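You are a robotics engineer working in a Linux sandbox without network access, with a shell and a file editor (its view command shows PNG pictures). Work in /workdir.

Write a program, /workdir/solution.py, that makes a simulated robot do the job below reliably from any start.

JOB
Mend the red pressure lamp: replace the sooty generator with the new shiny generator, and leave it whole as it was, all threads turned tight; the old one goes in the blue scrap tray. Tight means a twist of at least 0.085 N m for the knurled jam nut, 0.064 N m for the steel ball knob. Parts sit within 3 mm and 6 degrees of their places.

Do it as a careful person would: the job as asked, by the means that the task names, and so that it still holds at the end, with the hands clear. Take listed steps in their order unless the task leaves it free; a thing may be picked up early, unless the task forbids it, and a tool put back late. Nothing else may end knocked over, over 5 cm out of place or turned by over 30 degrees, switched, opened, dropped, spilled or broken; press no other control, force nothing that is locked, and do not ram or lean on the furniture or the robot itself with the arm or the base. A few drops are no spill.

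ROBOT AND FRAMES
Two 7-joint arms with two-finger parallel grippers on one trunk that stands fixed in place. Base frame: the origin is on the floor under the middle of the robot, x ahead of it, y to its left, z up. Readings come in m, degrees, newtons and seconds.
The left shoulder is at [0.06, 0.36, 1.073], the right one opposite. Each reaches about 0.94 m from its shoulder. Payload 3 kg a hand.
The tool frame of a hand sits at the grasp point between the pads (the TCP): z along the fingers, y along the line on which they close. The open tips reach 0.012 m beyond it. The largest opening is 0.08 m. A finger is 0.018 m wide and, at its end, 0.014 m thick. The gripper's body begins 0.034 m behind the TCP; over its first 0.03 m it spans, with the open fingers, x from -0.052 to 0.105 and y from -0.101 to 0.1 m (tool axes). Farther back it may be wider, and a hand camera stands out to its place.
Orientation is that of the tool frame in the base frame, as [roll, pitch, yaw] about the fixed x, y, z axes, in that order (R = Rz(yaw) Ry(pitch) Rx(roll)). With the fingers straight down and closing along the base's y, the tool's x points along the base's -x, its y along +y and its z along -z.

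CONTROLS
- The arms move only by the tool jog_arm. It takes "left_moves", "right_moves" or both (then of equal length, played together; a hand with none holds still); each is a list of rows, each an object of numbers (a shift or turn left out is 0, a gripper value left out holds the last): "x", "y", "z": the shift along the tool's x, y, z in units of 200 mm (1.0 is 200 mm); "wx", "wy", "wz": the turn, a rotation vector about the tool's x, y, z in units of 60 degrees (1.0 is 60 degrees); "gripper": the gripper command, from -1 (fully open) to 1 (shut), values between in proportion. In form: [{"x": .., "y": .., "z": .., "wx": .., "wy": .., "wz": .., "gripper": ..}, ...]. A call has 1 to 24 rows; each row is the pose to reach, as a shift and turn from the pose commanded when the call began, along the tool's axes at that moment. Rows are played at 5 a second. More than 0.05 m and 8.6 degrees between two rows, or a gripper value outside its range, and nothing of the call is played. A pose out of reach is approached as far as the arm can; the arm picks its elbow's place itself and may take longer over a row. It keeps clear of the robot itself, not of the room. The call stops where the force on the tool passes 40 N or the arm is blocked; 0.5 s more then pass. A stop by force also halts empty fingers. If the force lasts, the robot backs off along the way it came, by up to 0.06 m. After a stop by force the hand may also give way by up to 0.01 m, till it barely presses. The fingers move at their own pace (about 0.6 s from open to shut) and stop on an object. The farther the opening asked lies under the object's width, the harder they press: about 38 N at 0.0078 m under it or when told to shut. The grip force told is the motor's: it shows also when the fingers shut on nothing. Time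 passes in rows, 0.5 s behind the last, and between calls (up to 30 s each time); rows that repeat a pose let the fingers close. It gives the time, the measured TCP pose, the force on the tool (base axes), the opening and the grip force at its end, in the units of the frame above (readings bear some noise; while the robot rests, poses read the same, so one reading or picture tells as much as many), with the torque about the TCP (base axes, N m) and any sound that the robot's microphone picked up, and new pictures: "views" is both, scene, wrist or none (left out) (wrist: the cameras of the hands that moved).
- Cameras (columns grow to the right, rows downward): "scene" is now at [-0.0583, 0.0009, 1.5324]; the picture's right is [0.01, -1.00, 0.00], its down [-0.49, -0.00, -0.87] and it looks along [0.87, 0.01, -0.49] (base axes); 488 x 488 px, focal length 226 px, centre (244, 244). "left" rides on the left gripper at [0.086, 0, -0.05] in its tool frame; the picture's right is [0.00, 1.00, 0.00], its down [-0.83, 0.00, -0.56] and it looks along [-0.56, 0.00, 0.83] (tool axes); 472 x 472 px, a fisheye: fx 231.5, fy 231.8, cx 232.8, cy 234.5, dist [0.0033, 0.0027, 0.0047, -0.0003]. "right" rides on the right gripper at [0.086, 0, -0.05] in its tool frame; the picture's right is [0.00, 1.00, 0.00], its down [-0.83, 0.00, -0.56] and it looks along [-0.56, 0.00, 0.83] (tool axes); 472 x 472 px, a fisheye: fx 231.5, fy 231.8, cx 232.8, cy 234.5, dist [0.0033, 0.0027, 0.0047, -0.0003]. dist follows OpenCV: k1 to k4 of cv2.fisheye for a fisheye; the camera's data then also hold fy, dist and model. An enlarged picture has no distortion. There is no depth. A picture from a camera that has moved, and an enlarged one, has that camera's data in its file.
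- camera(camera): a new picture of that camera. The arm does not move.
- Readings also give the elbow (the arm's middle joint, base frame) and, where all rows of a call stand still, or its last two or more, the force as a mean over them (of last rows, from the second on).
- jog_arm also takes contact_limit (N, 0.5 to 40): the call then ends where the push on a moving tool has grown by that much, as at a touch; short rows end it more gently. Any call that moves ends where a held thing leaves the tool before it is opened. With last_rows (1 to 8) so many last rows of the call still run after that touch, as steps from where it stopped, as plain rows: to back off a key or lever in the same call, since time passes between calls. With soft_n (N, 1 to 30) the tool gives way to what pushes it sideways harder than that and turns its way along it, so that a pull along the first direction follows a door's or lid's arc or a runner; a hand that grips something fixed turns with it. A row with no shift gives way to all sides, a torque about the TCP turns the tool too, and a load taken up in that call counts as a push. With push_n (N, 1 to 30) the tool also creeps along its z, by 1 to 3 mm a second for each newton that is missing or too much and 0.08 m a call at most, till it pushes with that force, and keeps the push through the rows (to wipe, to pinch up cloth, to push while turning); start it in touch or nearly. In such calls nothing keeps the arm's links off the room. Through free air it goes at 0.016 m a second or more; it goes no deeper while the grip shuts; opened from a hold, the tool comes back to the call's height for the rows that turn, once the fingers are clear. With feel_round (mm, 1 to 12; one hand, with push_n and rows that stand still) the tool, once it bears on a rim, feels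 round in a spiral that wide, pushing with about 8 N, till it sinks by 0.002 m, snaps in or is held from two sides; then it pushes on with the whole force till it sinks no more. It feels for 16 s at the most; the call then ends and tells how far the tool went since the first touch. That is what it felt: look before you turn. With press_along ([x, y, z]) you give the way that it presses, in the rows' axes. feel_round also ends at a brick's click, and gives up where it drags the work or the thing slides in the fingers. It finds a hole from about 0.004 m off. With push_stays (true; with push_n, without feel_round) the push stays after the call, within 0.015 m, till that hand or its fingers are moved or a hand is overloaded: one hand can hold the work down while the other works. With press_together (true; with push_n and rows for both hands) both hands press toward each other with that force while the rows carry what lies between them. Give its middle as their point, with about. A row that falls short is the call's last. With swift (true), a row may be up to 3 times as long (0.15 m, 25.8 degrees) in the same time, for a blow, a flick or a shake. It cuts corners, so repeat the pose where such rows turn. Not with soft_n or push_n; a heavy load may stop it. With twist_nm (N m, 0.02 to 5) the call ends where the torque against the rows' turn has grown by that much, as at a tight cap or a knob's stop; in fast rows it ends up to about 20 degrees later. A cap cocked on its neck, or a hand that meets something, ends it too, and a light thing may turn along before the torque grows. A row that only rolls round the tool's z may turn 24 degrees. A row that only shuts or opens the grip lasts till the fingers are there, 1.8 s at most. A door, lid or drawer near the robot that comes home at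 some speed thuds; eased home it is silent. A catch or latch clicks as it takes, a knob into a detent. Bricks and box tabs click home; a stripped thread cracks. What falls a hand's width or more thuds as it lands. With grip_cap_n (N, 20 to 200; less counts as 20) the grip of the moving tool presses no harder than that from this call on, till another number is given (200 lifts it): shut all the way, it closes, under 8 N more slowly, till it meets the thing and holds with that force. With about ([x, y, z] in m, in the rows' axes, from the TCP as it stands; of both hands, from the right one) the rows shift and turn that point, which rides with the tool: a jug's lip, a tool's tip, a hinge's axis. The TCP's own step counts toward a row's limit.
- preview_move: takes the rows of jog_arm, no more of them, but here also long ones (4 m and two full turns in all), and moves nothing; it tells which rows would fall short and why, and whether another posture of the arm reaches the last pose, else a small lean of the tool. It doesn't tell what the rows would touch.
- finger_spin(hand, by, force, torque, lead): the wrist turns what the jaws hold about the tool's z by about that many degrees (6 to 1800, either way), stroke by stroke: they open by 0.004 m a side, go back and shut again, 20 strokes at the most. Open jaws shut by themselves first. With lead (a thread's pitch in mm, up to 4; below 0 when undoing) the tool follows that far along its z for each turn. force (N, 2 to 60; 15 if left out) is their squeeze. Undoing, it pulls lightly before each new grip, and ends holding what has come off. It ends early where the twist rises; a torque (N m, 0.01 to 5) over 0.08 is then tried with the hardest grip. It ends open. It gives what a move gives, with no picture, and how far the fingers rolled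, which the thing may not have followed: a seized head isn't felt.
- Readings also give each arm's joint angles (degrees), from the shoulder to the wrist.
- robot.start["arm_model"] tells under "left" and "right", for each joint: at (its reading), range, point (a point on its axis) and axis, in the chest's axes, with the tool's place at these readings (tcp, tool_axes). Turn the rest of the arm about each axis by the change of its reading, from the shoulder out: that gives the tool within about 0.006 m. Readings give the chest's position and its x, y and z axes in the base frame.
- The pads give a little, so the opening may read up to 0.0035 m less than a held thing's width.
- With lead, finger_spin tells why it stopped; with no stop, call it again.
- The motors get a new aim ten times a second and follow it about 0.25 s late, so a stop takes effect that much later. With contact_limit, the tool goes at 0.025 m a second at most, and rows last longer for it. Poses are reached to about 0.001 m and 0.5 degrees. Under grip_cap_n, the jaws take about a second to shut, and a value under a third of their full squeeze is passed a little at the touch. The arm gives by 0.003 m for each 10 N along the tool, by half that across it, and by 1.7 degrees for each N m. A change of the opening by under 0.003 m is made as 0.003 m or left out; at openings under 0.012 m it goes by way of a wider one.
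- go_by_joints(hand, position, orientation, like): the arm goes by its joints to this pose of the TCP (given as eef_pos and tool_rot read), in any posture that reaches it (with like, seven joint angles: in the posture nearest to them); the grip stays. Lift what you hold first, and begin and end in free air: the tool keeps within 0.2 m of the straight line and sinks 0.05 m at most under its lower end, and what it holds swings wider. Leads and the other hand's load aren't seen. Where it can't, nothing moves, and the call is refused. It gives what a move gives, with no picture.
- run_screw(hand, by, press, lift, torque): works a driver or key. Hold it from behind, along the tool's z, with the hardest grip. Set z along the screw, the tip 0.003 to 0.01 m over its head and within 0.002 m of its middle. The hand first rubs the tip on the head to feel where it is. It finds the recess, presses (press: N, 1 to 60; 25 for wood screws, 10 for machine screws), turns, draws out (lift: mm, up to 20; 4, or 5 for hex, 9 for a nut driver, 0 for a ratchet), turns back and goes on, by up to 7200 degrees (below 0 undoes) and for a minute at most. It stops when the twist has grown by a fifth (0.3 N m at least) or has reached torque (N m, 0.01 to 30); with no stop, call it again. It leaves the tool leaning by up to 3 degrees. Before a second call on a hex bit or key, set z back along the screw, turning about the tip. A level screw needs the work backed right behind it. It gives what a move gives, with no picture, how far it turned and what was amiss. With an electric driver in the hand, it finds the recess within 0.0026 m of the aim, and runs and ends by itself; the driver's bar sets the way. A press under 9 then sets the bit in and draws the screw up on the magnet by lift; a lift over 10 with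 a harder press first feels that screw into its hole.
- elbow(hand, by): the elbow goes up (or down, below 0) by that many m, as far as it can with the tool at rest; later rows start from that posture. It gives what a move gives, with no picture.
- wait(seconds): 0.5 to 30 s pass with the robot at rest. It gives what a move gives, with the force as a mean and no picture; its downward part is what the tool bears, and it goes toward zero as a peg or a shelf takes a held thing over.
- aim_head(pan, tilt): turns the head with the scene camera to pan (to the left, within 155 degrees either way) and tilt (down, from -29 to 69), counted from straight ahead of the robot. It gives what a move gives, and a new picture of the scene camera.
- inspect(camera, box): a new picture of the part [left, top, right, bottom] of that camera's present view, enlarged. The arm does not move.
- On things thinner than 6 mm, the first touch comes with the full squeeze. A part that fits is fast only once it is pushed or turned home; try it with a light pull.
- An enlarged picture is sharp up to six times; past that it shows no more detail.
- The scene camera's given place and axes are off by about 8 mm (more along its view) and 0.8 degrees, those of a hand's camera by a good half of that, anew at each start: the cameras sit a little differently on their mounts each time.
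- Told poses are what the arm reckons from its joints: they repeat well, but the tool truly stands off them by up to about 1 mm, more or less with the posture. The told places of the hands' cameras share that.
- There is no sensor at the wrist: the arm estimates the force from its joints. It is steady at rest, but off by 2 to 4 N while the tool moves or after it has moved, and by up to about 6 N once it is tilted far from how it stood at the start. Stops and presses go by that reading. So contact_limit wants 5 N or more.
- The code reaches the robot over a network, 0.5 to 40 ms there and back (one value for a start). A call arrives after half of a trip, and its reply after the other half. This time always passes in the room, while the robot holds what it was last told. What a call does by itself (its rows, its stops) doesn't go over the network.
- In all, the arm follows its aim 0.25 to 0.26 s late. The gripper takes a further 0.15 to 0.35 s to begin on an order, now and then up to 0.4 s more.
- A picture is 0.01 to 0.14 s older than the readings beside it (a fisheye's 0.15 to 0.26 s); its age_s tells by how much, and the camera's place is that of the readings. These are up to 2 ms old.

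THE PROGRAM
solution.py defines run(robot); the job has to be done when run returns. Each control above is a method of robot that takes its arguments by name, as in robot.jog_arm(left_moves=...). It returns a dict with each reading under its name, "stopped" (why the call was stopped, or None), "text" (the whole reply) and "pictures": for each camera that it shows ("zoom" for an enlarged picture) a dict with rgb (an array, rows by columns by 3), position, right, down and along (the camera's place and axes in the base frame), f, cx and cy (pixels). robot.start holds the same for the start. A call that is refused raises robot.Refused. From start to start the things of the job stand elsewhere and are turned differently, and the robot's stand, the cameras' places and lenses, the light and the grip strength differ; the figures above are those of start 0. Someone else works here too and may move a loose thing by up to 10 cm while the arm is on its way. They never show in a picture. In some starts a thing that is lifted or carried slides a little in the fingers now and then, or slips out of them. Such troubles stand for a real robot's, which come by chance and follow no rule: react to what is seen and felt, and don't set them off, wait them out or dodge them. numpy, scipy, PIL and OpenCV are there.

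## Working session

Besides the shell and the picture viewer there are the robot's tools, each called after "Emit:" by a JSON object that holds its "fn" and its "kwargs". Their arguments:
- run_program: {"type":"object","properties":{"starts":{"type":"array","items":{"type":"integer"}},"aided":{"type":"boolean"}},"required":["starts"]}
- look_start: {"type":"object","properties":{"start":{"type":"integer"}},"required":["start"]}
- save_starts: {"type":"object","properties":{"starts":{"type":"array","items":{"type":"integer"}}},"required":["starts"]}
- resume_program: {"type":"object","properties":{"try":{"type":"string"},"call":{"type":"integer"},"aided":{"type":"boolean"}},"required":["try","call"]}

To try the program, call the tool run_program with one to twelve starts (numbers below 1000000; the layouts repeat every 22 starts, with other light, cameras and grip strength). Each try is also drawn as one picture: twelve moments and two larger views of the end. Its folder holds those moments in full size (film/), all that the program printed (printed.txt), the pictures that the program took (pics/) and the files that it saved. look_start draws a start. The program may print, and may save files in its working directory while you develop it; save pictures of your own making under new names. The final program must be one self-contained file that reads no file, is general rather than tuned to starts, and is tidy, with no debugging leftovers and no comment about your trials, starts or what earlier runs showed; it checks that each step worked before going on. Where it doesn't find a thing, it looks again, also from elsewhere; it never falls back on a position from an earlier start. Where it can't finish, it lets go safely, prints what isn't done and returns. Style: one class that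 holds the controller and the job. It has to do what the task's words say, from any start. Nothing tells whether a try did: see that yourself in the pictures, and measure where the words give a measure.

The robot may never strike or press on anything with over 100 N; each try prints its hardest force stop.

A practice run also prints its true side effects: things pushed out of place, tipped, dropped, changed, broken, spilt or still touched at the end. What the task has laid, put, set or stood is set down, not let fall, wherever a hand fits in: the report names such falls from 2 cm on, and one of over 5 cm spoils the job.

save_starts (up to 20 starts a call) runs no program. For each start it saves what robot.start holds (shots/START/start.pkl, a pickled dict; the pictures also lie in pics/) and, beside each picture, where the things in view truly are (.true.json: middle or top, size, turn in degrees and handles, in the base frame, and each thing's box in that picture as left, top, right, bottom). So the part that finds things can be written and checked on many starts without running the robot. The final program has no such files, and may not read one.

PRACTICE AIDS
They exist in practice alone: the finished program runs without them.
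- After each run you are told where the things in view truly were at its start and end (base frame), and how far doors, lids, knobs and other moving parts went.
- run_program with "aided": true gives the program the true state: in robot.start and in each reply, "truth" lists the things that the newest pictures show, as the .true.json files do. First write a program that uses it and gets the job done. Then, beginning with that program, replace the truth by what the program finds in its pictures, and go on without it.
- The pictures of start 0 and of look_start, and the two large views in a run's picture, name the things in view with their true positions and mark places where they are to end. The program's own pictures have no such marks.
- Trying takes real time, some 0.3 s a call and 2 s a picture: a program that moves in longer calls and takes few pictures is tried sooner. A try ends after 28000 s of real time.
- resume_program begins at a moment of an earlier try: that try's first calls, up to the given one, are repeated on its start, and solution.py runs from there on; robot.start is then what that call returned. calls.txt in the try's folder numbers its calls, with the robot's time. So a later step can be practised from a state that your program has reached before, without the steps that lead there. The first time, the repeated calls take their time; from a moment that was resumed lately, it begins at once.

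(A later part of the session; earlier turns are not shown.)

Emit:
{"fn": "run_program", "kwargs": {"starts": [20,21,37,44,45,48,52,56,60,62,46,47]}}

```text
start 20: the program ran to its end; ended at 1285 s after 641 calls; force stops 0; side effects: none; picture: runs/050_start20/film.png
truly, at the start (base frame, m): shiny generator middle [0.645, 0.075, 0.877], turned -90.0 degrees; preheater cup middle [0.678, 0.21, 0.984], turned -90.0 degrees; dusty glass globe middle [0.705, 0.21, 0.995], turned -90.0 degrees; red enamel hood middle [0.705, 0.21, 1.064], turned -90.0 degrees; knurled jam nut middle [0.678, 0.21, 0.963], turned -90.0 degrees; tarnished burner middle [0.692, 0.21, 1.024], turned -90.0 degrees; steel ball knob middle [0.705, 0.21, 1.103], turned -90.0 degrees; scrap top [0.76, 0.005, 0.836], turned -90.0 degrees
truly, at the end (base frame, m): shiny generator middle [0.679, 0.208, 0.989], turned -88.0 degrees; preheater cup middle [0.679, 0.209, 0.984], turned -87.0 degrees; dusty glass globe middle [0.705, 0.209, 0.995], turned -83.0 degrees; red enamel hood middle [0.706, 0.21, 1.064], turned -90.0 degrees; knurled jam nut middle [0.679, 0.209, 0.963], turned 37.0 degrees; tarnished burner middle [0.693, 0.209, 1.024], turned -88.0 degrees; steel ball knob middle [0.706, 0.209, 1.103], turned -88.0 degrees; sooty generator middle [0.756, 0.009, 0.84], turned 18.0 degrees; scrap top [0.76, 0.005, 0.836], turned -90.0 degrees; red lamp fount middle [0.705, 0.209, 0.896], turned -89.0 degrees; repair board middle [0.705, 0.21, 0.833], turned -90.0 degrees; filler cap middle [0.913, 0.247, 0.968], turned -90.0 degrees; looped generator tube middle [0.98, 0.246, 1.069], turned -90.0 degrees
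truly, parts that move: fuel valve wheel turns from 0 (shut) to 180 (open) degrees: 0 at the start, 0 to 0 on the way, 0 at the end; lantern bail turns from 0 (shut) to 160 (open) degrees: -0 at the start, -0 to -0 on the way, -0 at the end; generator jam nut turns from 0 (shut) to 1440 (open) degrees: 0 at the start, 0 to 0 on the way, 0 at the end; right mantle holder turns from 0 (shut) to 8 (open) degrees: -0 at the start, -0 to -0 on the way, -0 at the end; left mantle holder turns from 0 (shut) to 8 (open) degrees: 0 at the start, 0 to 0 on the way, 0 at the end; pump plunger slides from 0 (shut) to 90 (open) mm: 0 at the start, 0 to 0 on the way, 0 at the end; lighter trigger slides from 0 (shut) to 9 (open) mm: -0 at the start, -0 to -0 on the way, -0 at the end
Trying to fit the hood: the hood slipped out of the fingers
The lamp is mended.

start 21: the program ran to its end; ended at 1286 s after 628 calls; force stops 0; side effects: none; picture: runs/050_start21/film.png
truly, at the start (base frame, m): shiny generator middle [0.695, -0.075, 0.877], turned -90.0 degrees; preheater cup middle [0.728, 0.06, 0.984], turned -90.0 degrees; dusty glass globe middle [0.755, 0.06, 0.995], turned -90.0 degrees; red enamel hood middle [0.755, 0.06, 1.064], turned -90.0 degrees; knurled jam nut middle [0.728, 0.06, 0.963], turned -90.0 degrees; tarnished burner middle [0.742, 0.06, 1.024], turned -90.0 degrees; steel ball knob middle [0.755, 0.06, 1.103], turned -90.0 degrees; scrap top [0.81, -0.145, 0.836], turned -90.0 degrees
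truly, at the end (base frame, m): shiny generator middle [0.729, 0.063, 0.989], turned -100.0 degrees; preheater cup middle [0.729, 0.063, 0.984], turned -101.0 degrees; dusty glass globe middle [0.756, 0.058, 0.995], turned -94.0 degrees; red enamel hood middle [0.755, 0.058, 1.064], turned -99.0 degrees; knurled jam nut middle [0.729, 0.063, 0.963], turned 49.0 degrees; tarnished burner middle [0.743, 0.061, 1.024], turned -99.0 degrees; steel ball knob middle [0.756, 0.058, 1.103], turned -101.0 degrees; sooty generator middle [0.809, -0.141, 0.84], turned 16.0 degrees; scrap top [0.81, -0.145, 0.836], turned -90.0 degrees; red lamp fount middle [0.755, 0.059, 0.896], turned -100.0 degrees; repair board middle [0.755, 0.06, 0.833], turned -90.0 degrees; filler cap middle [0.963, 0.097, 0.968], turned -90.0 degrees; looped generator tube middle [1.03, 0.096, 1.069], turned -90.0 degrees
truly, parts that move: fuel valve wheel turns from 0 (shut) to 180 (open) degrees: 0 at the start, 0 to 0 on the way, 0 at the end; lantern bail turns from 0 (shut) to 160 (open) degrees: -0 at the start, -0 to -0 on the way, -0 at the end; generator jam nut turns from 0 (shut) to 1440 (open) degrees: 0 at the start, 0 to 0 on the way, 0 at the end; right mantle holder turns from 0 (shut) to 8 (open) degrees: -0 at the start, -0 to -0 on the way, -0 at the end; pump plunger slides from 0 (shut) to 90 (open) mm: 0 at the start, 0 to 0 on the way, 0 at the end; lighter trigger slides from 0 (shut) to 9 (open) mm: -0 at the start, -0 to -0 on the way, -0 at the end; left mantle holder turns from 0 (shut) to 8 (open) degrees: 0 at the start, 0 to 0 on the way, 0 at the end
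The lamp is mended.

start 37: the program ran to its end; ended at 1263 s after 622 calls; force stops 0; side effects: none; picture: runs/050_start37/film.png
truly, at the start (base frame, m): shiny generator middle [0.695, 0.025, 0.877], turned -90.0 degrees; preheater cup middle [0.728, 0.16, 0.984], turned -90.0 degrees; dusty glass globe middle [0.755, 0.16, 0.995], turned -90.0 degrees; red enamel hood middle [0.755, 0.16, 1.064], turned -90.0 degrees; knurled jam nut middle [0.728, 0.16, 0.963], turned -90.0 degrees; tarnished burner middle [0.742, 0.16, 1.024], turned -90.0 degrees; steel ball knob middle [0.755, 0.16, 1.103], turned -90.0 degrees; scrap top [0.81, -0.045, 0.836], turned -90.0 degrees
truly, at the end (base frame, m): shiny generator middle [0.728, 0.158, 0.989], turned -95.0 degrees; preheater cup middle [0.728, 0.158, 0.984], turned -96.0 degrees; dusty glass globe middle [0.756, 0.157, 0.995], turned -88.0 degrees; red enamel hood middle [0.756, 0.156, 1.064], turned -95.0 degrees; knurled jam nut middle [0.729, 0.158, 0.963], turned 25.0 degrees; tarnished burner middle [0.742, 0.157, 1.024], turned -94.0 degrees; steel ball knob middle [0.755, 0.156, 1.103], turned -106.0 degrees; sooty generator middle [0.811, -0.044, 0.84], turned 17.0 degrees; scrap top [0.81, -0.045, 0.836], turned -90.0 degrees; red lamp fount middle [0.755, 0.156, 0.896], turned -95.0 degrees; repair board middle [0.755, 0.16, 0.833], turned -90.0 degrees; filler cap middle [0.963, 0.197, 0.968], turned -90.0 degrees; looped generator tube middle [1.03, 0.196, 1.069], turned -90.0 degrees
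truly, parts that move: fuel valve wheel turns from 0 (shut) to 180 (open) degrees: 0 at the start, 0 to 0 on the way, 0 at the end; lantern bail turns from 0 (shut) to 160 (open) degrees: -0 at the start, -0 to -0 on the way, -0 at the end; generator jam nut turns from 0 (shut) to 1440 (open) degrees: 0 at the start, 0 to 0 on the way, 0 at the end; right mantle holder turns from 0 (shut) to 8 (open) degrees: -0 at the start, -0 to -0 on the way, -0 at the end; left mantle holder turns from 0 (shut) to 8 (open) degrees: 0 at the start, 0 to 0 on the way, 0 at the end; pump plunger slides from 0 (shut) to 90 (open) mm: 0 at the start, 0 to 0 on the way, 0 at the end; lighter trigger slides from 0 (shut) to 9 (open) mm: -0 at the start, -0 to -0 on the way, -0 at the end
The lamp is mended.

start 44: the program ran to its end; ended at 1279 s after 626 calls; force stops 0; side effects: none; picture: runs/050_start44/film.png
truly, at the start (base frame, m): shiny generator middle [0.695, 0.025, 0.877], turned -90.0 degrees; preheater cup middle [0.728, 0.16, 0.984], turned -90.0 degrees; dusty glass globe middle [0.755, 0.16, 0.995], turned -90.0 degrees; red enamel hood middle [0.755, 0.16, 1.064], turned -90.0 degrees; knurled jam nut middle [0.728, 0.16, 0.963], turned -90.0 degrees; tarnished burner middle [0.742, 0.16, 1.024], turned -90.0 degrees; steel ball knob middle [0.755, 0.16, 1.103], turned -90.0 degrees; scrap top [0.81, -0.045, 0.836], turned -90.0 degrees
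truly, at the end (base frame, m): shiny generator middle [0.727, 0.16, 0.989], turned -94.0 degrees; preheater cup middle [0.726, 0.159, 0.984], turned -93.0 degrees; dusty glass globe middle [0.754, 0.159, 0.995], turned -87.0 degrees; red enamel hood middle [0.755, 0.158, 1.064], turned -92.0 degrees; knurled jam nut middle [0.727, 0.16, 0.963], turned 60.0 degrees; tarnished burner middle [0.741, 0.159, 1.024], turned -92.0 degrees; steel ball knob middle [0.754, 0.158, 1.103], turned -102.0 degrees; sooty generator middle [0.813, -0.046, 0.84], turned 17.0 degrees; scrap top [0.81, -0.045, 0.836], turned -90.0 degrees; red lamp fount middle [0.754, 0.158, 0.896], turned -92.0 degrees; repair board middle [0.755, 0.16, 0.833], turned -90.0 degrees; filler cap middle [0.963, 0.197, 0.968], turned -90.0 degrees; looped generator tube middle [1.03, 0.196, 1.069], turned -90.0 degrees
truly, parts that move: lantern bail turns from 0 (shut) to 160 (open) degrees: -0 at the start, -0 to -0 on the way, -0 at the end; fuel valve wheel turns from 0 (shut) to 180 (open) degrees: 0 at the start, 0 to 0 on the way, 0 at the end; generator jam nut turns from 0 (shut) to 1440 (open) degrees: 0 at the start, 0 to 0 on the way, 0 at the end; right mantle holder turns from 0 (shut) to 8 (open) degrees: -0 at the start, -0 to -0 on the way, -0 at the end; pump plunger slides from 0 (shut) to 90 (open) mm: 0 at the start, 0 to 0 on the way, 0 at the end; lighter trigger slides from 0 (shut) to 9 (open) mm: -0 at the start, -0 to -0 on the way, -0 at the end; left mantle holder turns from 0 (shut) to 8 (open) degrees: 0 at the start, 0 to 0 on the way, 0 at the end
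The lamp is mended.

start 45: the program ran to its end; ended at 1325 s after 667 calls; force stops 0; side effects: none; picture: runs/050_start45/film.png
truly, at the start (base frame, m): shiny generator middle [0.695, 0.075, 0.877], turned -90.0 degrees; preheater cup middle [0.728, 0.21, 0.984], turned -90.0 degrees; dusty glass globe middle [0.755, 0.21, 0.995], turned -90.0 degrees; red enamel hood middle [0.755, 0.21, 1.064], turned -90.0 degrees; knurled jam nut middle [0.728, 0.21, 0.963], turned -90.0 degrees; tarnished burner middle [0.742, 0.21, 1.024], turned -90.0 degrees; steel ball knob middle [0.755, 0.21, 1.103], turned -90.0 degrees; scrap top [0.783, 0.054, 0.836], turned 91.0 degrees
truly, at the end (base frame, m): shiny generator middle [0.73, 0.208, 0.989], turned -92.0 degrees; preheater cup middle [0.73, 0.208, 0.984], turned -93.0 degrees; dusty glass globe middle [0.758, 0.207, 0.995], turned -87.0 degrees; red enamel hood middle [0.757, 0.207, 1.064], turned -92.0 degrees; knurled jam nut middle [0.73, 0.207, 0.963], turned 23.0 degrees; tarnished burner middle [0.743, 0.207, 1.024], turned -92.0 degrees; steel ball knob middle [0.757, 0.206, 1.103], turned -87.0 degrees; sooty generator middle [0.788, 0.049, 0.84], turned -163.0 degrees; scrap top [0.783, 0.053, 0.836], turned 91.0 degrees; red lamp fount middle [0.756, 0.206, 0.896], turned -93.0 degrees; repair board middle [0.755, 0.21, 0.833], turned -90.0 degrees; filler cap middle [0.963, 0.247, 0.968], turned -90.0 degrees; looped generator tube middle [1.03, 0.246, 1.069], turned -90.0 degrees
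truly, parts that move: lantern bail turns from 0 (shut) to 160 (open) degrees: -0 at the start, -0 to -0 on the way, -0 at the end; generator jam nut turns from 0 (shut) to 1440 (open) degrees: 0 at the start, 0 to 0 on the way, 0 at the end; fuel valve wheel turns from 0 (shut) to 180 (open) degrees: 0 at the start, 0 to 0 on the way, 0 at the end; right mantle holder turns from 0 (shut) to 8 (open) degrees: -0 at the start, -0 to -0 on the way, -0 at the end; left mantle holder turns from 0 (shut) to 8 (open) degrees: 0 at the start, 0 to 0 on the way, 0 at the end; pump plunger slides from 0 (shut) to 90 (open) mm: 0 at the start, 0 to 0 on the way, 0 at the end
The lamp is mended.

start 48: the program ran to its end; ended at 1222 s after 707 calls; force stops 0; side effects: none; picture: runs/050_start48/film.png
truly, at the start (base frame, m): shiny generator middle [0.595, -0.025, 0.877], turned -90.0 degrees; preheater cup middle [0.628, 0.11, 0.984], turned -90.0 degrees; dusty glass globe middle [0.655, 0.11, 0.995], turned -90.0 degrees; red enamel hood middle [0.655, 0.11, 1.064], turned -90.0 degrees; knurled jam nut middle [0.628, 0.11, 0.963], turned -90.0 degrees; tarnished burner middle [0.642, 0.11, 1.024], turned -90.0 degrees; steel ball knob middle [0.655, 0.11, 1.103], turned -90.0 degrees; scrap top [0.71, -0.095, 0.836], turned -90.0 degrees
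truly, at the end (base frame, m): shiny generator middle [0.626, 0.109, 0.989], turned -94.0 degrees; preheater cup middle [0.626, 0.109, 0.984], turned -94.0 degrees; dusty glass globe middle [0.701, 0.267, 0.882], turned -101.0 degrees; red enamel hood middle [0.607, 0.33, 0.858], turned -115.0 degrees; knurled jam nut middle [0.627, 0.108, 0.963], turned 32.0 degrees; tarnished burner middle [0.619, 0.112, 1.025], turned -104.0 degrees; steel ball knob middle [0.567, 0.213, 0.843], turned -174.0 degrees; sooty generator middle [0.716, -0.095, 0.84], turned 1.0 degrees; scrap top [0.71, -0.095, 0.836], turned -90.0 degrees; red lamp fount middle [0.653, 0.107, 0.896], turned -93.0 degrees; repair board middle [0.655, 0.11, 0.833], turned -90.0 degrees; filler cap middle [0.863, 0.147, 0.968], turned -90.0 degrees; blue scrap tray middle [0.71, -0.095, 0.843], turned -90.0 degrees; looped generator tube middle [0.93, 0.146, 1.069], turned -90.0 degrees
truly, parts that move: fuel valve wheel turns from 0 (shut) to 180 (open) degrees: 0 at the start, 0 to 0 on the way, 0 at the end; lantern bail turns from 0 (shut) to 160 (open) degrees: -0 at the start, -0 to -0 on the way, -0 at the end; generator jam nut turns from 0 (shut) to 1440 (open) degrees: 0 at the start, 0 to 0 on the way, 0 at the end; right mantle holder turns from 0 (shut) to 8 (open) degrees: -0 at the start, -0 to -0 on the way, -0 at the end; left mantle holder turns from 0 (shut) to 8 (open) degrees: 0 at the start, 0 to 0 on the way, 0 at the end; pump plunger slides from 0 (shut) to 90 (open) mm: 0 at the start, 0 to 0 on the way, 0 at the end; lighter trigger slides from 0 (shut) to 9 (open) mm: -0 at the start, -0 to -0 on the way, -0 at the end
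Trying to fit the burner: the burner slipped out of the fingers
Trying to fit the burner: the burner is not between the fingers
Trying to fit the burner: the burner does not stand where it was put
Trying to fit the burner: the burner is not seen standing anywhere
Not done: fit the burner, fit the globe, fit the hood, tighten the knob

start 52: the program ran to its end; ended at 1343 s after 671 calls; force stops 0; side effects: none; picture: runs/050_start52/film.png
truly, at the start (base frame, m): shiny generator middle [0.595, -0.125, 0.877], turned -90.0 degrees; preheater cup middle [0.628, 0.01, 0.984], turned -90.0 degrees; dusty glass globe middle [0.655, 0.01, 0.995], turned -90.0 degrees; red enamel hood middle [0.655, 0.01, 1.064], turned -90.0 degrees; knurled jam nut middle [0.628, 0.01, 0.963], turned -90.0 degrees; tarnished burner middle [0.642, 0.01, 1.024], turned -90.0 degrees; steel ball knob middle [0.655, 0.01, 1.103], turned -90.0 degrees; sooty generator middle [0.628, 0.01, 0.989], turned -90.0 degrees; scrap top [0.639, -0.212, 0.836], turned 155.0 degrees; lantern mantle middle [0.951, 0.074, 1.089], turned -90.0 degrees
truly, at the end (base frame, m): shiny generator middle [0.627, 0.008, 0.989], turned -91.0 degrees; preheater cup middle [0.627, 0.008, 0.984], turned -92.0 degrees; dusty glass globe middle [0.655, 0.007, 0.995], turned -86.0 degrees; red enamel hood middle [0.655, 0.008, 1.064], turned -91.0 degrees; knurled jam nut middle [0.627, 0.009, 0.963], turned 51.0 degrees; tarnished burner middle [0.641, 0.008, 1.024], turned -91.0 degrees; steel ball knob middle [0.654, 0.008, 1.103], turned -93.0 degrees; sooty generator middle [0.646, -0.215, 0.84], turned -114.0 degrees; scrap top [0.639, -0.212, 0.836], turned 155.0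 degrees; blue scrap tray middle [0.639, -0.212, 0.843], turned 155.0 degrees; red lamp fount middle [0.653, 0.008, 0.896], turned -92.0 degrees; repair board middle [0.655, 0.01, 0.833], turned -90.0 degrees; filler cap middle [0.863, 0.047, 0.968], turned -90.0 degrees; looped generator tube middle [0.93, 0.046, 1.069], turned -90.0 degrees
truly, parts that move: fuel valve wheel turns from 0 (shut) to 180 (open) degrees: 0 at the start, 0 to 0 on the way, 0 at the end; generator jam nut turns from 0 (shut) to 1440 (open) degrees: 0 at the start, 0 to 0 on the way, 0 at the end; right mantle holder turns from 0 (shut) to 8 (open) degrees: -0 at the start, -0 to -0 on the way, -0 at the end; left mantle holder turns from 0 (shut) to 8 (open) degrees: 0 at the start, 0 to 0 on the way, 0 at the end; lantern bail turns from 0 (shut) to 160 (open) degrees: -0 at the start, -0 to -0 on the way, -0 at the end; pump plunger slides from 0 (shut) to 90 (open) mm: 0 at the start, 0 to 0 on the way, 0 at the end; lighter trigger slides from 0 (shut) to 9 (open) mm: -0 at the start, -0 to -0 on the way, -0 at the end
The lamp is mended.

start 56: the program ran to its end; ended at 1273 s after 631 calls; force stops 0; side effects: none; picture: runs/050_start56/film.png
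truly, at the start (base frame, m): shiny generator middle [0.695, 0.025, 0.877], turned -90.0 degrees; preheater cup middle [0.728, 0.16, 0.984], turned -90.0 degrees; dusty glass globe middle [0.755, 0.16, 0.995], turned -90.0 degrees; red enamel hood middle [0.755, 0.16, 1.064], turned -90.0 degrees; knurled jam nut middle [0.728, 0.16, 0.963], turned -90.0 degrees; tarnished burner middle [0.742, 0.16, 1.024], turned -90.0 degrees; steel ball knob middle [0.755, 0.16, 1.103], turned -90.0 degrees; scrap top [0.693, -0.069, 0.836], turned -66.0 degrees
truly, at the end (base frame, m): shiny generator middle [0.728, 0.157, 0.989], turned -94.0 degrees; preheater cup middle [0.727, 0.157, 0.984], turned -91.0 degrees; dusty glass globe middle [0.756, 0.156, 0.995], turned -86.0 degrees; red enamel hood middle [0.756, 0.157, 1.064], turned -92.0 degrees; knurled jam nut middle [0.728, 0.157, 0.963], turned 24.0 degrees; tarnished burner middle [0.742, 0.157, 1.024], turned -92.0 degrees; steel ball knob middle [0.755, 0.156, 1.103], turned -102.0 degrees; sooty generator middle [0.691, -0.069, 0.84], turned 26.0 degrees; scrap top [0.693, -0.069, 0.836], turned -66.0 degrees; red lamp fount middle [0.754, 0.156, 0.896], turned -91.0 degrees; repair board middle [0.755, 0.16, 0.833], turned -90.0 degrees; filler cap middle [0.963, 0.197, 0.968], turned -90.0 degrees; blue scrap tray middle [0.693, -0.069, 0.843], turned -66.0 degrees; looped generator tube middle [1.03, 0.196, 1.069], turned -90.0 degrees
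truly, parts that move: fuel valve wheel turns from 0 (shut) to 180 (open) degrees: 0 at the start, 0 to 0 on the way, 0 at the end; lantern bail turns from 0 (shut) to 160 (open) degrees: -0 at the start, -0 to -0 on the way, -0 at the end; generator jam nut turns from 0 (shut) to 1440 (open) degrees: 0 at the start, 0 to 0 on the way, 0 at the end; right mantle holder turns from 0 (shut) to 8 (open) degrees: -0 at the start, -0 to -0 on the way, -0 at the end; left mantle holder turns from 0 (shut) to 8 (open) degrees: 0 at the start, 0 to 0 on the way, 0 at the end; pump plunger slides from 0 (shut) to 90 (open) mm: 0 at the start, 0 to 0 on the way, 0 at the end; lighter trigger slides from 0 (shut) to 9 (open) mm: -0 at the start, -0 to -0 on the way, -0 at the end
The lamp is mended.

start 60: the program ran to its end; ended at 1309 s after 667 calls; force stops 0; side effects: none; picture: runs/050_start60/film.png
truly, at the start (base frame, m): shiny generator middle [0.695, -0.075, 0.877], turned -90.0 degrees; preheater cup middle [0.728, 0.06, 0.984], turned -90.0 degrees; dusty glass globe middle [0.755, 0.06, 0.995], turned -90.0 degrees; red enamel hood middle [0.755, 0.06, 1.064], turned -90.0 degrees; knurled jam nut middle [0.728, 0.06, 0.963], turned -90.0 degrees; tarnished burner middle [0.742, 0.06, 1.024], turned -90.0 degrees; steel ball knob middle [0.755, 0.06, 1.103], turned -90.0 degrees; sooty generator middle [0.728, 0.06, 0.989], turned -90.0 degrees; scrap top [0.81, -0.145, 0.836], turned -90.0 degrees
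truly, at the end (base frame, m): shiny generator middle [0.732, 0.059, 0.989], turned -106.0 degrees; preheater cup middle [0.731, 0.058, 0.984], turned -105.0 degrees; dusty glass globe middle [0.759, 0.055, 0.995], turned -91.0 degrees; red enamel hood middle [0.759, 0.055, 1.064], turned -96.0 degrees; knurled jam nut middle [0.732, 0.059, 0.963], turned 56.0 degrees; tarnished burner middle [0.745, 0.057, 1.024], turned -97.0 degrees; steel ball knob middle [0.758, 0.055, 1.103], turned -92.0 degrees; sooty generator middle [0.805, -0.144, 0.84], turned 17.0 degrees; scrap top [0.81, -0.145, 0.836], turned -90.0 degrees; red lamp fount middle [0.758, 0.055, 0.896], turned -97.0 degrees; repair board middle [0.755, 0.06, 0.833], turned -90.0 degrees; filler cap middle [0.963, 0.097, 0.968], turned -90.0 degrees; looped generator tube middle [1.03, 0.096, 1.069], turned -90.0 degrees
truly, parts that move: fuel valve wheel turns from 0 (shut) to 180 (open) degrees: 0 at the start, 0 to 0 on the way, 0 at the end; lantern bail turns from 0 (shut) to 160 (open) degrees: -0 at the start, -0 to -0 on the way, -0 at the end; generator jam nut turns from 0 (shut) to 1440 (open) degrees: 0 at the start, 0 to 0 on the way, 0 at the end; right mantle holder turns from 0 (shut) to 8 (open) degrees: -0 at the start, -0 to -0 on the way, -0 at the end; left mantle holder turns from 0 (shut) to 8 (open) degrees: 0 at the start, 0 to 0 on the way, 0 at the end; pump plunger slides from 0 (shut) to 90 (open) mm: 0 at the start, 0 to 0 on the way, 0 at the end; lighter trigger slides from 0 (shut) to 9 (open) mm: -0 at the start, -0 to -0 on the way, -0 at the end
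The lamp is mended.

start 62: the program ran to its end; ended at 1283 s after 621 calls; force stops 0; side effects: none; picture: runs/050_start62/film.png
truly, at the start (base frame, m): shiny generator middle [0.695, -0.025, 0.877], turned -90.0 degrees; preheater cup middle [0.728, 0.11, 0.984], turned -90.0 degrees; dusty glass globe middle [0.755, 0.11, 0.995], turned -90.0 degrees; red enamel hood middle [0.755, 0.11, 1.064], turned -90.0 degrees; knurled jam nut middle [0.728, 0.11, 0.963], turned -90.0 degrees; tarnished burner middle [0.742, 0.11, 1.024], turned -90.0 degrees; steel ball knob middle [0.755, 0.11, 1.103], turned -90.0 degrees; scrap top [0.732, -0.108, 0.836], turned -174.0 degrees
truly, at the end (base frame, m): shiny generator middle [0.727, 0.109, 0.989], turned -92.0 degrees; preheater cup middle [0.726, 0.109, 0.984], turned -91.0 degrees; dusty glass globe middle [0.754, 0.108, 0.995], turned -88.0 degrees; red enamel hood middle [0.755, 0.109, 1.064], turned -92.0 degrees; knurled jam nut middle [0.727, 0.109, 0.963], turned 47.0 degrees; tarnished burner middle [0.741, 0.109, 1.024], turned -92.0 degrees; steel ball knob middle [0.754, 0.108, 1.103], turned -84.0 degrees; sooty generator middle [0.735, -0.109, 0.84], turned -83.0 degrees; scrap top [0.733, -0.108, 0.836], turned -174.0 degrees; red lamp fount middle [0.753, 0.108, 0.896], turned -92.0 degrees; repair board middle [0.755, 0.11, 0.833], turned -90.0 degrees; filler cap middle [0.963, 0.147, 0.968], turned -90.0 degrees; blue scrap tray middle [0.733, -0.108, 0.843], turned -174.0 degrees; looped generator tube middle [1.03, 0.146, 1.069], turned -90.0 degrees
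truly, parts that move: lantern bail turns from 0 (shut) to 160 (open) degrees: -0 at the start, -0 to -0 on the way, -0 at the end; generator jam nut turns from 0 (shut) to 1440 (open) degrees: 0 at the start, 0 to 0 on the way, 0 at the end; fuel valve wheel turns from 0 (shut) to 180 (open) degrees: 0 at the start, 0 to 0 on the way, 0 at the end; right mantle holder turns from 0 (shut) to 8 (open) degrees: -0 at the start, -0 to -0 on the way, -0 at the end; pump plunger slides from 0 (shut) to 90 (open) mm: 0 at the start, 0 to 0 on the way, 0 at the end; lighter trigger slides from 0 (shut) to 9 (open) mm: -0 at the start, -0 to -0 on the way, -0 at the end; left mantle holder turns from 0 (shut) to 8 (open) degrees: 0 at the start, 0 to 0 on the way, 0 at the end
The lamp is mended.

start 46: the program ran to its end; ended at 1467 s after 833 calls; force stops 0; side effects: none; picture: runs/050_start46/film.png
truly, at the start (base frame, m): shiny generator middle [0.695, -0.025, 0.877], turned -90.0 degrees; preheater cup middle [0.728, 0.11, 0.984], turned -90.0 degrees; dusty glass globe middle [0.755, 0.11, 0.995], turned -90.0 degrees; red enamel hood middle [0.755, 0.11, 1.064], turned -90.0 degrees; knurled jam nut middle [0.728, 0.11, 0.963], turned -90.0 degrees; tarnished burner middle [0.742, 0.11, 1.024], turned -90.0 degrees; steel ball knob middle [0.755, 0.11, 1.103], turned -90.0 degrees; sooty generator middle [0.728, 0.11, 0.989], turned -90.0 degrees; scrap top [0.761, -0.067, 0.836], turned 92.0 degrees
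truly, at the end (base frame, m): shiny generator middle [0.727, 0.109, 0.989], turned -95.0 degrees; preheater cup middle [0.728, 0.109, 0.984], turned -91.0 degrees; dusty glass globe middle [0.754, 0.108, 0.995], turned -88.0 degrees; red enamel hood middle [0.754, 0.109, 1.064], turned -93.0 degrees; knurled jam nut middle [0.726, 0.109, 0.963], turned 43.0 degrees; tarnished burner middle [0.74, 0.108, 1.024], turned -92.0 degrees; steel ball knob middle [0.753, 0.107, 1.103], turned -85.0 degrees; sooty generator middle [0.764, -0.075, 0.84], turned -161.0 degrees; scrap top [0.762, -0.067, 0.836], turned 92.0 degrees; red lamp fount middle [0.753, 0.107, 0.896], turned -93.0 degrees; repair board middle [0.755, 0.11, 0.833], turned -90.0 degrees; looped generator tube middle [1.03, 0.146, 1.069], turned -90.0 degrees
truly, parts that move: fuel valve wheel turns from 0 (shut) to 180 (open) degrees: 0 at the start, 0 to 0 on the way, 0 at the end; lantern bail turns from 0 (shut) to 160 (open) degrees: -0 at the start, -0 to -0 on the way, -0 at the end; generator jam nut turns from 0 (shut) to 1440 (open) degrees: 0 at the start, 0 to 0 on the way, 0 at the end; right mantle holder turns from 0 (shut) to 8 (open) degrees: -0 at the start, -0 to -0 on the way, -0 at the end; pump plunger slides from 0 (shut) to 90 (open) mm: 0 at the start, 0 to 0 on the way, 0 at the end; lighter trigger slides from 0 (shut) to 9 (open) mm: -0 at the start, -0 to -0 on the way, -0 at the end
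Trying to fit the burner: the burner does not go into its place
Trying to fit the burner: the burner does not go into its place
Trying to fit the burner: the burner does not go into its place
Trying to fit the hood: the hood slipped out of the fingers
The lamp is mended.

start 47: the program ran to its end; ended at 1269 s after 627 calls; force stops 0; side effects: none; picture: runs/050_start47/film.png
truly, at the start (base frame, m): shiny generator middle [0.645, -0.125, 0.877], turned -90.0 degrees; preheater cup middle [0.678, 0.01, 0.984], turned -90.0 degrees; dusty glass globe middle [0.705, 0.01, 0.995], turned -90.0 degrees; red enamel hood middle [0.705, 0.01, 1.064], turned -90.0 degrees; knurled jam nut middle [0.678, 0.01, 0.963], turned -90.0 degrees; tarnished burner middle [0.692, 0.01, 1.024], turned -90.0 degrees; steel ball knob middle [0.705, 0.01, 1.103], turned -90.0 degrees; scrap top [0.76, -0.195, 0.836], turned -90.0 degrees
truly, at the end (base frame, m): shiny generator middle [0.678, 0.01, 0.989], turned -97.0 degrees; preheater cup middle [0.678, 0.01, 0.984], turned -98.0 degrees; dusty glass globe middle [0.705, 0.006, 0.995], turned -93.0 degrees; red enamel hood middle [0.704, 0.005, 1.064], turned -98.0 degrees; knurled jam nut middle [0.678, 0.01, 0.963], turned 48.0 degrees; tarnished burner middle [0.692, 0.008, 1.024], turned -98.0 degrees; steel ball knob middle [0.705, 0.006, 1.103], turned -91.0 degrees; sooty generator middle [0.75, -0.196, 0.84], turned -170.0 degrees; scrap top [0.76, -0.195, 0.836], turned -90.0 degrees; red lamp fount middle [0.704, 0.006, 0.896], turned -99.0 degrees; repair board middle [0.705, 0.01, 0.833], turned -90.0 degrees; blue scrap tray middle [0.76, -0.195, 0.843], turned -90.0 degrees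; filler cap middle [0.913, 0.047, 0.968], turned -90.0 degrees; looped generator tube middle [0.98, 0.046, 1.069], turned -90.0 degrees
truly, parts that move: lantern bail turns from 0 (shut) to 160 (open) degrees: -0 at the start, -0 to -0 on the way, -0 at the end; generator jam nut turns from 0 (shut) to 1440 (open) degrees: 0 at the start, 0 to 0 on the way, 0 at the end; fuel valve wheel turns from 0 (shut) to 180 (open) degrees: 0 at the start, 0 to 0 on the way, 0 at the end; right mantle holder turns from 0 (shut) to 8 (open) degrees: -0 at the start, -0 to -0 on the way, -0 at the end; left mantle holder turns from 0 (shut) to 8 (open) degrees: 0 at the start, 0 to 0 on the way, 0 at the end; pump plunger slides from 0 (shut) to 90 (open) mm: 0 at the start, 0 to 0 on the way, 0 at the end; lighter trigger slides from 0 (shut) to 9 (open) mm: -0 at the start, -0 to -0 on the way, -0 at the end
The lamp is mended.
```

```bash
cd /workdir; ls runs/050_start48 runs/050_start48/pics | head -20; grep -c . runs/050_start48/calls.txt; sed -n 490,620p runs/050_start48/calls.txt | cut -c1-200
```

```text
runs/050_start48:
calls.txt
film
film.png
pics
printed.txt
solution.py

runs/050_start48/pics:
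000_left.json
000_left.png
000_right.json
000_right.png
000_scene.json
000_scene.png
004_zoom.json
004_zoom.png
005_zoom.json
005_zoom.png
006_zoom.json
707
490 942.1 s jog_arm
491 943.2 s jog_arm
492 946.7 s jog_arm
493 950.6 s jog_arm
494 951.6 s wait
495 951.6 s inspect
496 953.4 s jog_arm
497 955.0 s jog_arm
498 956.6 s jog_arm
499 957.7 s jog_arm
500 959.4 s jog_arm
501 960.4 s wait
502 960.4 s inspect
503 960.5 s inspect
504 961.9 s jog_arm
505 965.2 s jog_arm
506 965.9 s jog_arm
507 968.6 s jog_arm
508 969.8 s jog_arm
509 970.8 s wait
510 970.8 s inspect
511 971.6 s jog_arm
512 973.6 s jog_arm
513 974.3 s jog_arm
514 975.9 s jog_arm
515 977.8 s jog_arm
516 979.3 s jog_arm
517 980.3 s wait
518 980.3 s inspect
519 982.1 s jog_arm
520 983.0 s jog_arm
521 984.0 s wait
522 984.0 s inspect
523 984.5 s inspect
524 985.2 s jog_arm
525 988.6 s jog_arm
526 990.4 s jog_arm
527 991.3 s jog_arm
528 992.6 s jog_arm
529 993.6 s wait
530 993.6 s inspect
531 994.7 s jog_arm
532 996.2 s jog_arm
533 997.3 s jog_arm
534 998.3 s wait
535 998.3 s inspect
536 999.8 s jog_arm
537 1001.6 s jog_arm
538 1002.3 s jog_arm
539 1003.4 s jog_arm
540 1005.6 s jog_arm
541 1007.6 s wait
542 1008.7 s jog_arm
543 1009.7 s wait
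544 1009.7 s inspect
545 1011.7 s jog_arm
546 1012.7 s wait
547 1012.7 s inspect
548 1014.3 s jog_arm
549 1016.1 s jog_arm
550 1016.8 s jog_arm
551 1018.3 s jog_arm
552 1019.4 s jog_arm
553 1020.4 s wait
554 1020.4 s inspect
555 1022.5 s jog_arm
556 1023.5 s wait
557 1023.5 s inspect
558 1025.0 s jog_arm
559 1026.8 s jog_arm
560 1027.5 s jog_arm
561 1028.6 s jog_arm
562 1030.5 s jog_arm
563 1032.6 s jog_arm
564 1033.6 s wait
565 1033.6 s inspect
566 1036.5 s jog_arm
567 1037.6 s jog_arm
568 1038.3 s jog_arm
569 1039.3 s wait
570 1039.3 s inspect
571 1040.3 s inspect
572 1041.1 s jog_arm
573 1042.6 s jog_arm
574 1045.1 s jog_arm
575 1047.0 s jog_arm
576 1050.3 s jog_arm
577 1053.7 s jog_arm
578 1055.3 s jog_arm
579 1056.2 s jog_arm
580 1056.9 s jog_arm
581 1058.0 s jog_arm
582 1059.0 s wait
583 1059.0 s inspect
584 1060.6 s jog_arm
585 1061.6 s wait
586 1061.6 s inspect
587 1063.0 s jog_arm
588 1064.8 s jog_arm
589 1065.5 s jog_arm
590 1066.7 s jog_arm
591 1070.9 s jog_arm
592 1075.4 s jog_arm
593 1077.6 s jog_arm
594 1078.3 s jog_arm
595 1080.2 s jog_arm
596 1080.9 s jog_arm
597 1082.0 s jog_arm
598 1082.7 s jog_arm
599 1085.0 s jog_arm
600 1086.4 s jog_arm
601 1087.1 s jog_arm
602 1088.1 s wait
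603 1088.1 s inspect
604 1090.0 s jog_arm
605 1091.2 s jog_arm
606 1092.3 s jog_arm
607 1093.1 s jog_arm
608 1094.1 s wait
609 1094.1 s inspect
610 1094.9 s inspect
611 1095.7 s jog_arm
612 1097.2 s jog_arm
613 1099.3 s jog_arm
614 1100.7 s jog_arm
615 1101.4 s jog_arm
616 1102.4 s wait
617 1102.4 s inspect
618 1103.2 s inspect
619 1104.0 s jog_arm
620 1105.5 s jog_arm
```

```bash
cd /workdir; cat tools/build.py; cat dev/wrap.py; cat tools/pics.py; cat tools/lg.sh
```

```text
# build.py [run_folder:step-substring[:tag[:index]] ...]  -> solution.py with logging (and resume states)
import sys,pickle,base64,os
saved=[]; E=os.environ
for a in sys.argv[1:]:
    d,w,tag,i=(a.split(':')+['start','0'][len(a.split(':'))-2:])[:4]
    st=[s for s in pickle.load(open(d+'/log.pkl','rb'))['states'] if w in s['what'] and s.get('tag','start')==tag][int(i)]
    if 'AT' in E:
        st['n']=int(E['AT']); st['t']=float(next(l for l in open(d+'/calls.txt') if l.split()[0]==E['AT']).split()[1]); st['tag']='trouble'
    print(d,st['what'],'call',st['n'],'t',st['t']); saved.append(st)
open('/workdir/solution.py','w').write(open('/workdir/dev/final.py').read()+open('/workdir/dev/wrap.py').read()+(open(E["EXTRA"]).read() if "EXTRA" in E else "")+"_STOP = %r\n_PATCH = %r\n"%(E.get("STOP"),E.get("PATCH",""))+"import base64 as _b\n_SAVED = _pickle.loads(_b.b64decode(%r))\n"%base64.b64encode(pickle.dumps(saved)))


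# ---- development logging
import pickle as _pickle, copy as _copy, traceback as _tb, time as _time
_RESUME = {}
_NAMES = {'knob': 'steel ball knob', 'hood': 'red enamel hood', 'globe': 'dusty glass globe', 'burner': 'tarnished burner', 'cup': 'preheater cup',
          'nut': 'knurled jam nut', 'old generator': 'sooty generator', 'new generator': 'shiny generator', 'gallery': 'red lamp fount', 'board': 'red lamp fount',
          'stud': 'tarnished burner', 'stub': 'red lamp fount'}
_D = SimpleNamespace(n=0, pic=0, T={}, fresh=set(), lines=[], states=[], job=None, fits=[], best=[])


def lean(turn):
    return np.degrees(np.arccos(np.clip(turn[2, 2], -1, 1)))


def _say(*a):
    _D.lines.append(' '.join(str(x) for x in a))


def _mm(v):
    return np.round(np.asarray(v) * 1000, 1).tolist()


def _rel(p):
    return _mm(p - _D.job.board) if _D.job.board is not None else _mm(p)


def _foot(name):
    t = _D.T.get(_NAMES.get(name))
    if not t or _NAMES[name] not in _D.fresh or 'foot_top_z' not in t:
        return None
    p = np.array([*t['centre'][:2], t['foot_top_z'][0]])
    if name in ('burner', 'stud'):
        p += .0127 * toward(t['yaw'] + 90)
    if name == 'stub':
        p -= .027 * toward(t['yaw'] + 90)
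    if name in ('stud', 'stub', 'gallery', 'board'):
        p[2] = .832
    return p


_call0 = Mender.call


def _call(self, control, **k):
    try:
        r = _call0(self, control, **k)
    except Exception as e:
        _say('REFUSED', control, e)
        raise
    _D.n += 1
    if control == 'inspect':
        _D.pic += 1
    if r.get('truth') and control == 'inspect':
        _D.fresh = {t['name'] for t in r['truth']}
        _D.T.update({t['name']: t for t in r['truth']})
    h = 'right' if 'right_moves' in k else 'left'
    if control not in ('inspect', 'wait'):
        n = self.now
        _say(_D.n, n['time_s'], control[:4], h[0], len(k.get(h + '_moves', [])), {a: b for a, b in k.items() if 'moves' not in a and a not in ('position', 'orientation', 'like', 'hand')} or '',
             _rel(self.tcp(h)), round(self.heading(h)), 'F', np.round(n[h + '_ft_force']).astype(int).tolist(), 'op', round(n[h + '_opening'] * 1000, 1), round(n[h + '_gripper_force']),
             'q', np.round(n[h + '_joint angles']).astype(int).tolist(), 'STOP ' + r['stopped'][:150] if r['stopped'] else '')
    for l in r['text'].split('\n'):
        if 'heard' in l or 'reach' in l or 'left the' in l or 'short' in l:
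            _say('   !!', _D.n, l[:200])
    return r


Mender.call = _call
_locate0 = locate


def locate(view, shape, foot, spread, mount, *a):
    fits = _locate0(view, shape, foot, spread, mount, *a)
    if not fits:
        return fits
    name = next(k for k, v in MODELS.items() if v['rings'] is shape['rings'] and v['tint'] == shape['tint'])
    t, f = _foot(name), fits[0]
    _D.best.append((round(float(f.support), 2), round(float(f.foot[2]), 2)))
    if _D.job.board is not None or len(a) == 0:
        held = bool(_D.job.held['left'] and _D.job.held['left'].name == name)
        _say('   see', _D.n, 'pic', _D.pic, name, 'held' * held, _rel(f.foot), 'sup %.2f' % f.support, 'lean %.0f az %.0f' % (lean(f.turn), bearing(f.turn[:, 2])) if lean(f.turn) > 9 else '', 'moved', _mm(f.foot - foot), 'yaw %.1f' % bearing(f.turn[:, 0]) if name in ('burner', 'board') else '',
             *(('err', _mm(f.foot - t), 'true yaw', round(_D.T[_NAMES[name]]['yaw'] + 90, 1), 'tilt', _D.T[_NAMES[name]].get('tilt')) if t is not None else ()))
        _D.fits.append(dict(n=_D.n, pic=_D.pic, name=name, held=held, guess=foot, spread=spread, foot=f.foot, sup=f.support, true=t, mount=mount, tcp=view['tcp'], op=_D.job.now['left_opening'], turn=shape['turn']))
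    return fits


_tray0 = find_tray


def find_tray(view, z):
    t = _tray0(view, z)
    _say('   tray', _D.n, 'pic', _D.pic, t and (_rel(t.middle), round(t.yaw), round(t.covered, 3), round(t.misfit, 3)), _D.T.get('scrap'))
    return t


_hood0 = find_hood


def find_hood(views, mount):
    c = _time.process_time(); _D.best = []
    h = _hood0(views, mount)
    _say('   hood', _D.n, len(views), h is not None and _mm(h - _foot('hood')) if _foot('hood') is not None else h, sorted(_D.best)[::-1][:12], 'cpu %.1f' % (_time.process_time() - c))
    return h


_attempt0 = Mender.attempt


def _save(self, what, tag):
    state = {k: _copy.deepcopy(v) for k, v in vars(self).items() if k not in ('robot', 'now', 'lenses')}
    state['lenses'] = {h: dict({k: self.lenses[h][k] for k in ('f', 'cx', 'cy')}, rgb=[0] * len(self.lenses[h]['rgb'])) for h in SHOULDERS}
    _D.what = what
    _D.states.append(dict(what=what, tag=tag, n=_D.n, t=self.now['time_s'], state=state))


_lift0 = Mender.lift


def _lift(self, height):
    _save(self, _D.what, 'lift')
    _lift0(self, height)


Mender.lift = _lift


def _attempt(self, what, step):
    if _RESUME:
        if what != _RESUME['what'] and not _RESUME.get('on'):
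            return True
        _RESUME['on'] = True
    if _STOP and _STOP in what:
        raise SystemError('stop')
    _save(self, what, 'start')
    _say('=====', what, 'call', _D.n, 'cpu %.0f' % _time.process_time())

    def logged():
        try:
            step()
        except Exception as e:
            _say('TROUBLE', repr(e))
            print('   (call %d)' % _D.n)
            _save(self, what, 'trouble')
            raise
    return _attempt0(self, what, logged)


Mender.attempt = _attempt


def run(robot):
    job = _D.job = Mender(robot)
    for saved in _SAVED:
        if abs(saved['t'] - robot.start['time_s']) < .3 and robot.start['time_s'] > 0:
            _RESUME.update(saved)
            vars(job).update(saved['state'])
            _D.n = saved['n']
            exec(_PATCH)
            if saved.get('tag') == 'trouble':
                job.recover()
            break
    try:
        job.run()
    except SystemError:
        pass
    except Exception:
        print(_tb.format_exc()[-900:])
    finally:
        print('calls', _D.n, 't', job.now['time_s'])
        open('log.txt', 'w').write('\n'.join(_D.lines) + '\n')
        _pickle.dump(dict(states=_D.states, fits=_D.fits), open('log.pkl', 'wb'))


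# pics.py run_folder cols size n n n  (ordinals of zoom pictures, as in log.txt)
import sys,subprocess,glob
d,cols,size=sys.argv[1:4]
fs=sorted(glob.glob(d+'/pics/*_zoom.png'),key=lambda f:int(f.split('/')[-1].split('_')[0]))
subprocess.run(['python3','/workdir/tools/mont.py','/tmp/m.png',cols,size]+[fs[int(n)-1] for n in sys.argv[4:]])
#!/bin/bash
# lg.sh run_folder [first_line last_line]: the log without the fits of weak support
grep -v "^   see.* sup \(-\|0\.[0-3]\|0\.4[0-4]\)" runs/$1/log.txt | sed -e 's/ q \[[^]]*\]//' -e 's/ moved \[[^]]*\]//' -e "s/{'contact_limit': \([0-9]*\)}/c\1/" -e "s/{'grip_cap_n': \([0-9]*\)}/g\1/" -e 's/ jog_//' -e 's/\.[0-9]\([],]\)/\1/g' -e 's/STOP stopped in row/STOP/' | cut -c1-150 | sed -n "${2:-1},${3:-80}p"
```

```bash
cd /workdir; python3 tools/build.py; wc -l solution.py
```

```text
1433 solution.py
```

Emit:
{"fn": "run_program", "kwargs": {"starts": [48,46], "aided": true}}

```text
start 48: the program ran to its end; ended at 1264 s after 625 calls; force stops 0; side effects: none; picture: runs/051_start48/film.png
truly, at the start (base frame, m): shiny generator middle [0.595, -0.025, 0.877], turned -90.0 degrees; preheater cup middle [0.628, 0.11, 0.984], turned -90.0 degrees; dusty glass globe middle [0.655, 0.11, 0.995], turned -90.0 degrees; red enamel hood middle [0.655, 0.11, 1.064], turned -90.0 degrees; knurled jam nut middle [0.628, 0.11, 0.963], turned -90.0 degrees; tarnished burner middle [0.642, 0.11, 1.024], turned -90.0 degrees; steel ball knob middle [0.655, 0.11, 1.103], turned -90.0 degrees; scrap top [0.71, -0.095, 0.836], turned -90.0 degrees
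truly, at the end (base frame, m): shiny generator middle [0.629, 0.109, 0.989], turned -95.0 degrees; preheater cup middle [0.629, 0.109, 0.984], turned -96.0 degrees; dusty glass globe middle [0.655, 0.106, 0.995], turned -89.0 degrees; red enamel hood middle [0.656, 0.107, 1.064], turned -94.0 degrees; knurled jam nut middle [0.629, 0.11, 0.963], turned 48.0 degrees; tarnished burner middle [0.642, 0.108, 1.024], turned -95.0 degrees; steel ball knob middle [0.656, 0.107, 1.103], turned -102.0 degrees; sooty generator middle [0.71, -0.095, 0.84], turned 175.0 degrees; scrap top [0.71, -0.095, 0.836], turned -90.0 degrees; red lamp fount middle [0.655, 0.107, 0.896], turned -95.0 degrees; repair board middle [0.655, 0.11, 0.833], turned -90.0 degrees; filler cap middle [0.863, 0.147, 0.968], turned -90.0 degrees; blue scrap tray middle [0.71, -0.095, 0.843], turned -90.0 degrees; looped generator tube middle [0.93, 0.146, 1.069], turned -90.0 degrees
truly, parts that move: fuel valve wheel turns from 0 (shut) to 180 (open) degrees: 0 at the start, 0 to 0 on the way, 0 at the end; lantern bail turns from 0 (shut) to 160 (open) degrees: -0 at the start, -0 to -0 on the way, -0 at the end; generator jam nut turns from 0 (shut) to 1440 (open) degrees: 0 at the start, 0 to 0 on the way, 0 at the end; right mantle holder turns from 0 (shut) to 8 (open) degrees: -0 at the start, -0 to -0 on the way, -0 at the end; pump plunger slides from 0 (shut) to 90 (open) mm: 0 at the start, 0 to 0 on the way, 0 at the end; lighter trigger slides from 0 (shut) to 9 (open) mm: -0 at the start, -0 to -0 on the way, -0 at the end; left mantle holder turns from 0 (shut) to 8 (open) degrees: 0 at the start, 0 to 0 on the way, 0 at the end
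The lamp is mended.
calls 625 t 1264.2

start 46: the program ran to its end; ended at 1271 s after 628 calls; force stops 0; side effects: none; picture: runs/051_start46/film.png
truly, at the start (base frame, m): shiny generator middle [0.695, -0.025, 0.877], turned -90.0 degrees; preheater cup middle [0.728, 0.11, 0.984], turned -90.0 degrees; dusty glass globe middle [0.755, 0.11, 0.995], turned -90.0 degrees; red enamel hood middle [0.755, 0.11, 1.064], turned -90.0 degrees; knurled jam nut middle [0.728, 0.11, 0.963], turned -90.0 degrees; tarnished burner middle [0.742, 0.11, 1.024], turned -90.0 degrees; steel ball knob middle [0.755, 0.11, 1.103], turned -90.0 degrees; sooty generator middle [0.728, 0.11, 0.989], turned -90.0 degrees; scrap top [0.761, -0.067, 0.836], turned 92.0 degrees
truly, at the end (base frame, m): preheater cup middle [0.727, 0.108, 0.984], turned -103.0 degrees; dusty glass globe middle [0.755, 0.106, 0.995], turned -88.0 degrees; red enamel hood middle [0.755, 0.107, 1.064], turned -93.0 degrees; knurled jam nut middle [0.727, 0.108, 0.963], turned 55.0 degrees; tarnished burner middle [0.741, 0.108, 1.024], turned -94.0 degrees; steel ball knob middle [0.754, 0.107, 1.103], turned -86.0 degrees; sooty generator middle [0.764, -0.076, 0.84], turned -161.0 degrees; scrap top [0.761, -0.067, 0.836], turned 92.0 degrees; red lamp fount middle [0.754, 0.107, 0.896], turned -94.0 degrees; repair board middle [0.755, 0.11, 0.833], turned -90.0 degrees; looped generator tube middle [1.03, 0.146, 1.069], turned -90.0 degrees
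truly, parts that move: fuel valve wheel turns from 0 (shut) to 180 (open) degrees: 0 at the start, 0 to 0 on the way, 0 at the end; lantern bail turns from 0 (shut) to 160 (open) degrees: -0 at the start, -0 to -0 on the way, -0 at the end; generator jam nut turns from 0 (shut) to 1440 (open) degrees: 0 at the start, 0 to 0 on the way, 0 at the end; right mantle holder turns from 0 (shut) to 8 (open) degrees: -0 at the start, -0 to -0 on the way, -0 at the end; pump plunger slides from 0 (shut) to 90 (open) mm: 0 at the start, 0 to 0 on the way, 0 at the end; lighter trigger slides from 0 (shut) to 9 (open) mm: -0 at the start, -0 to -0 on the way, -0 at the end
The lamp is mended.
calls 628 t 1271.0
```

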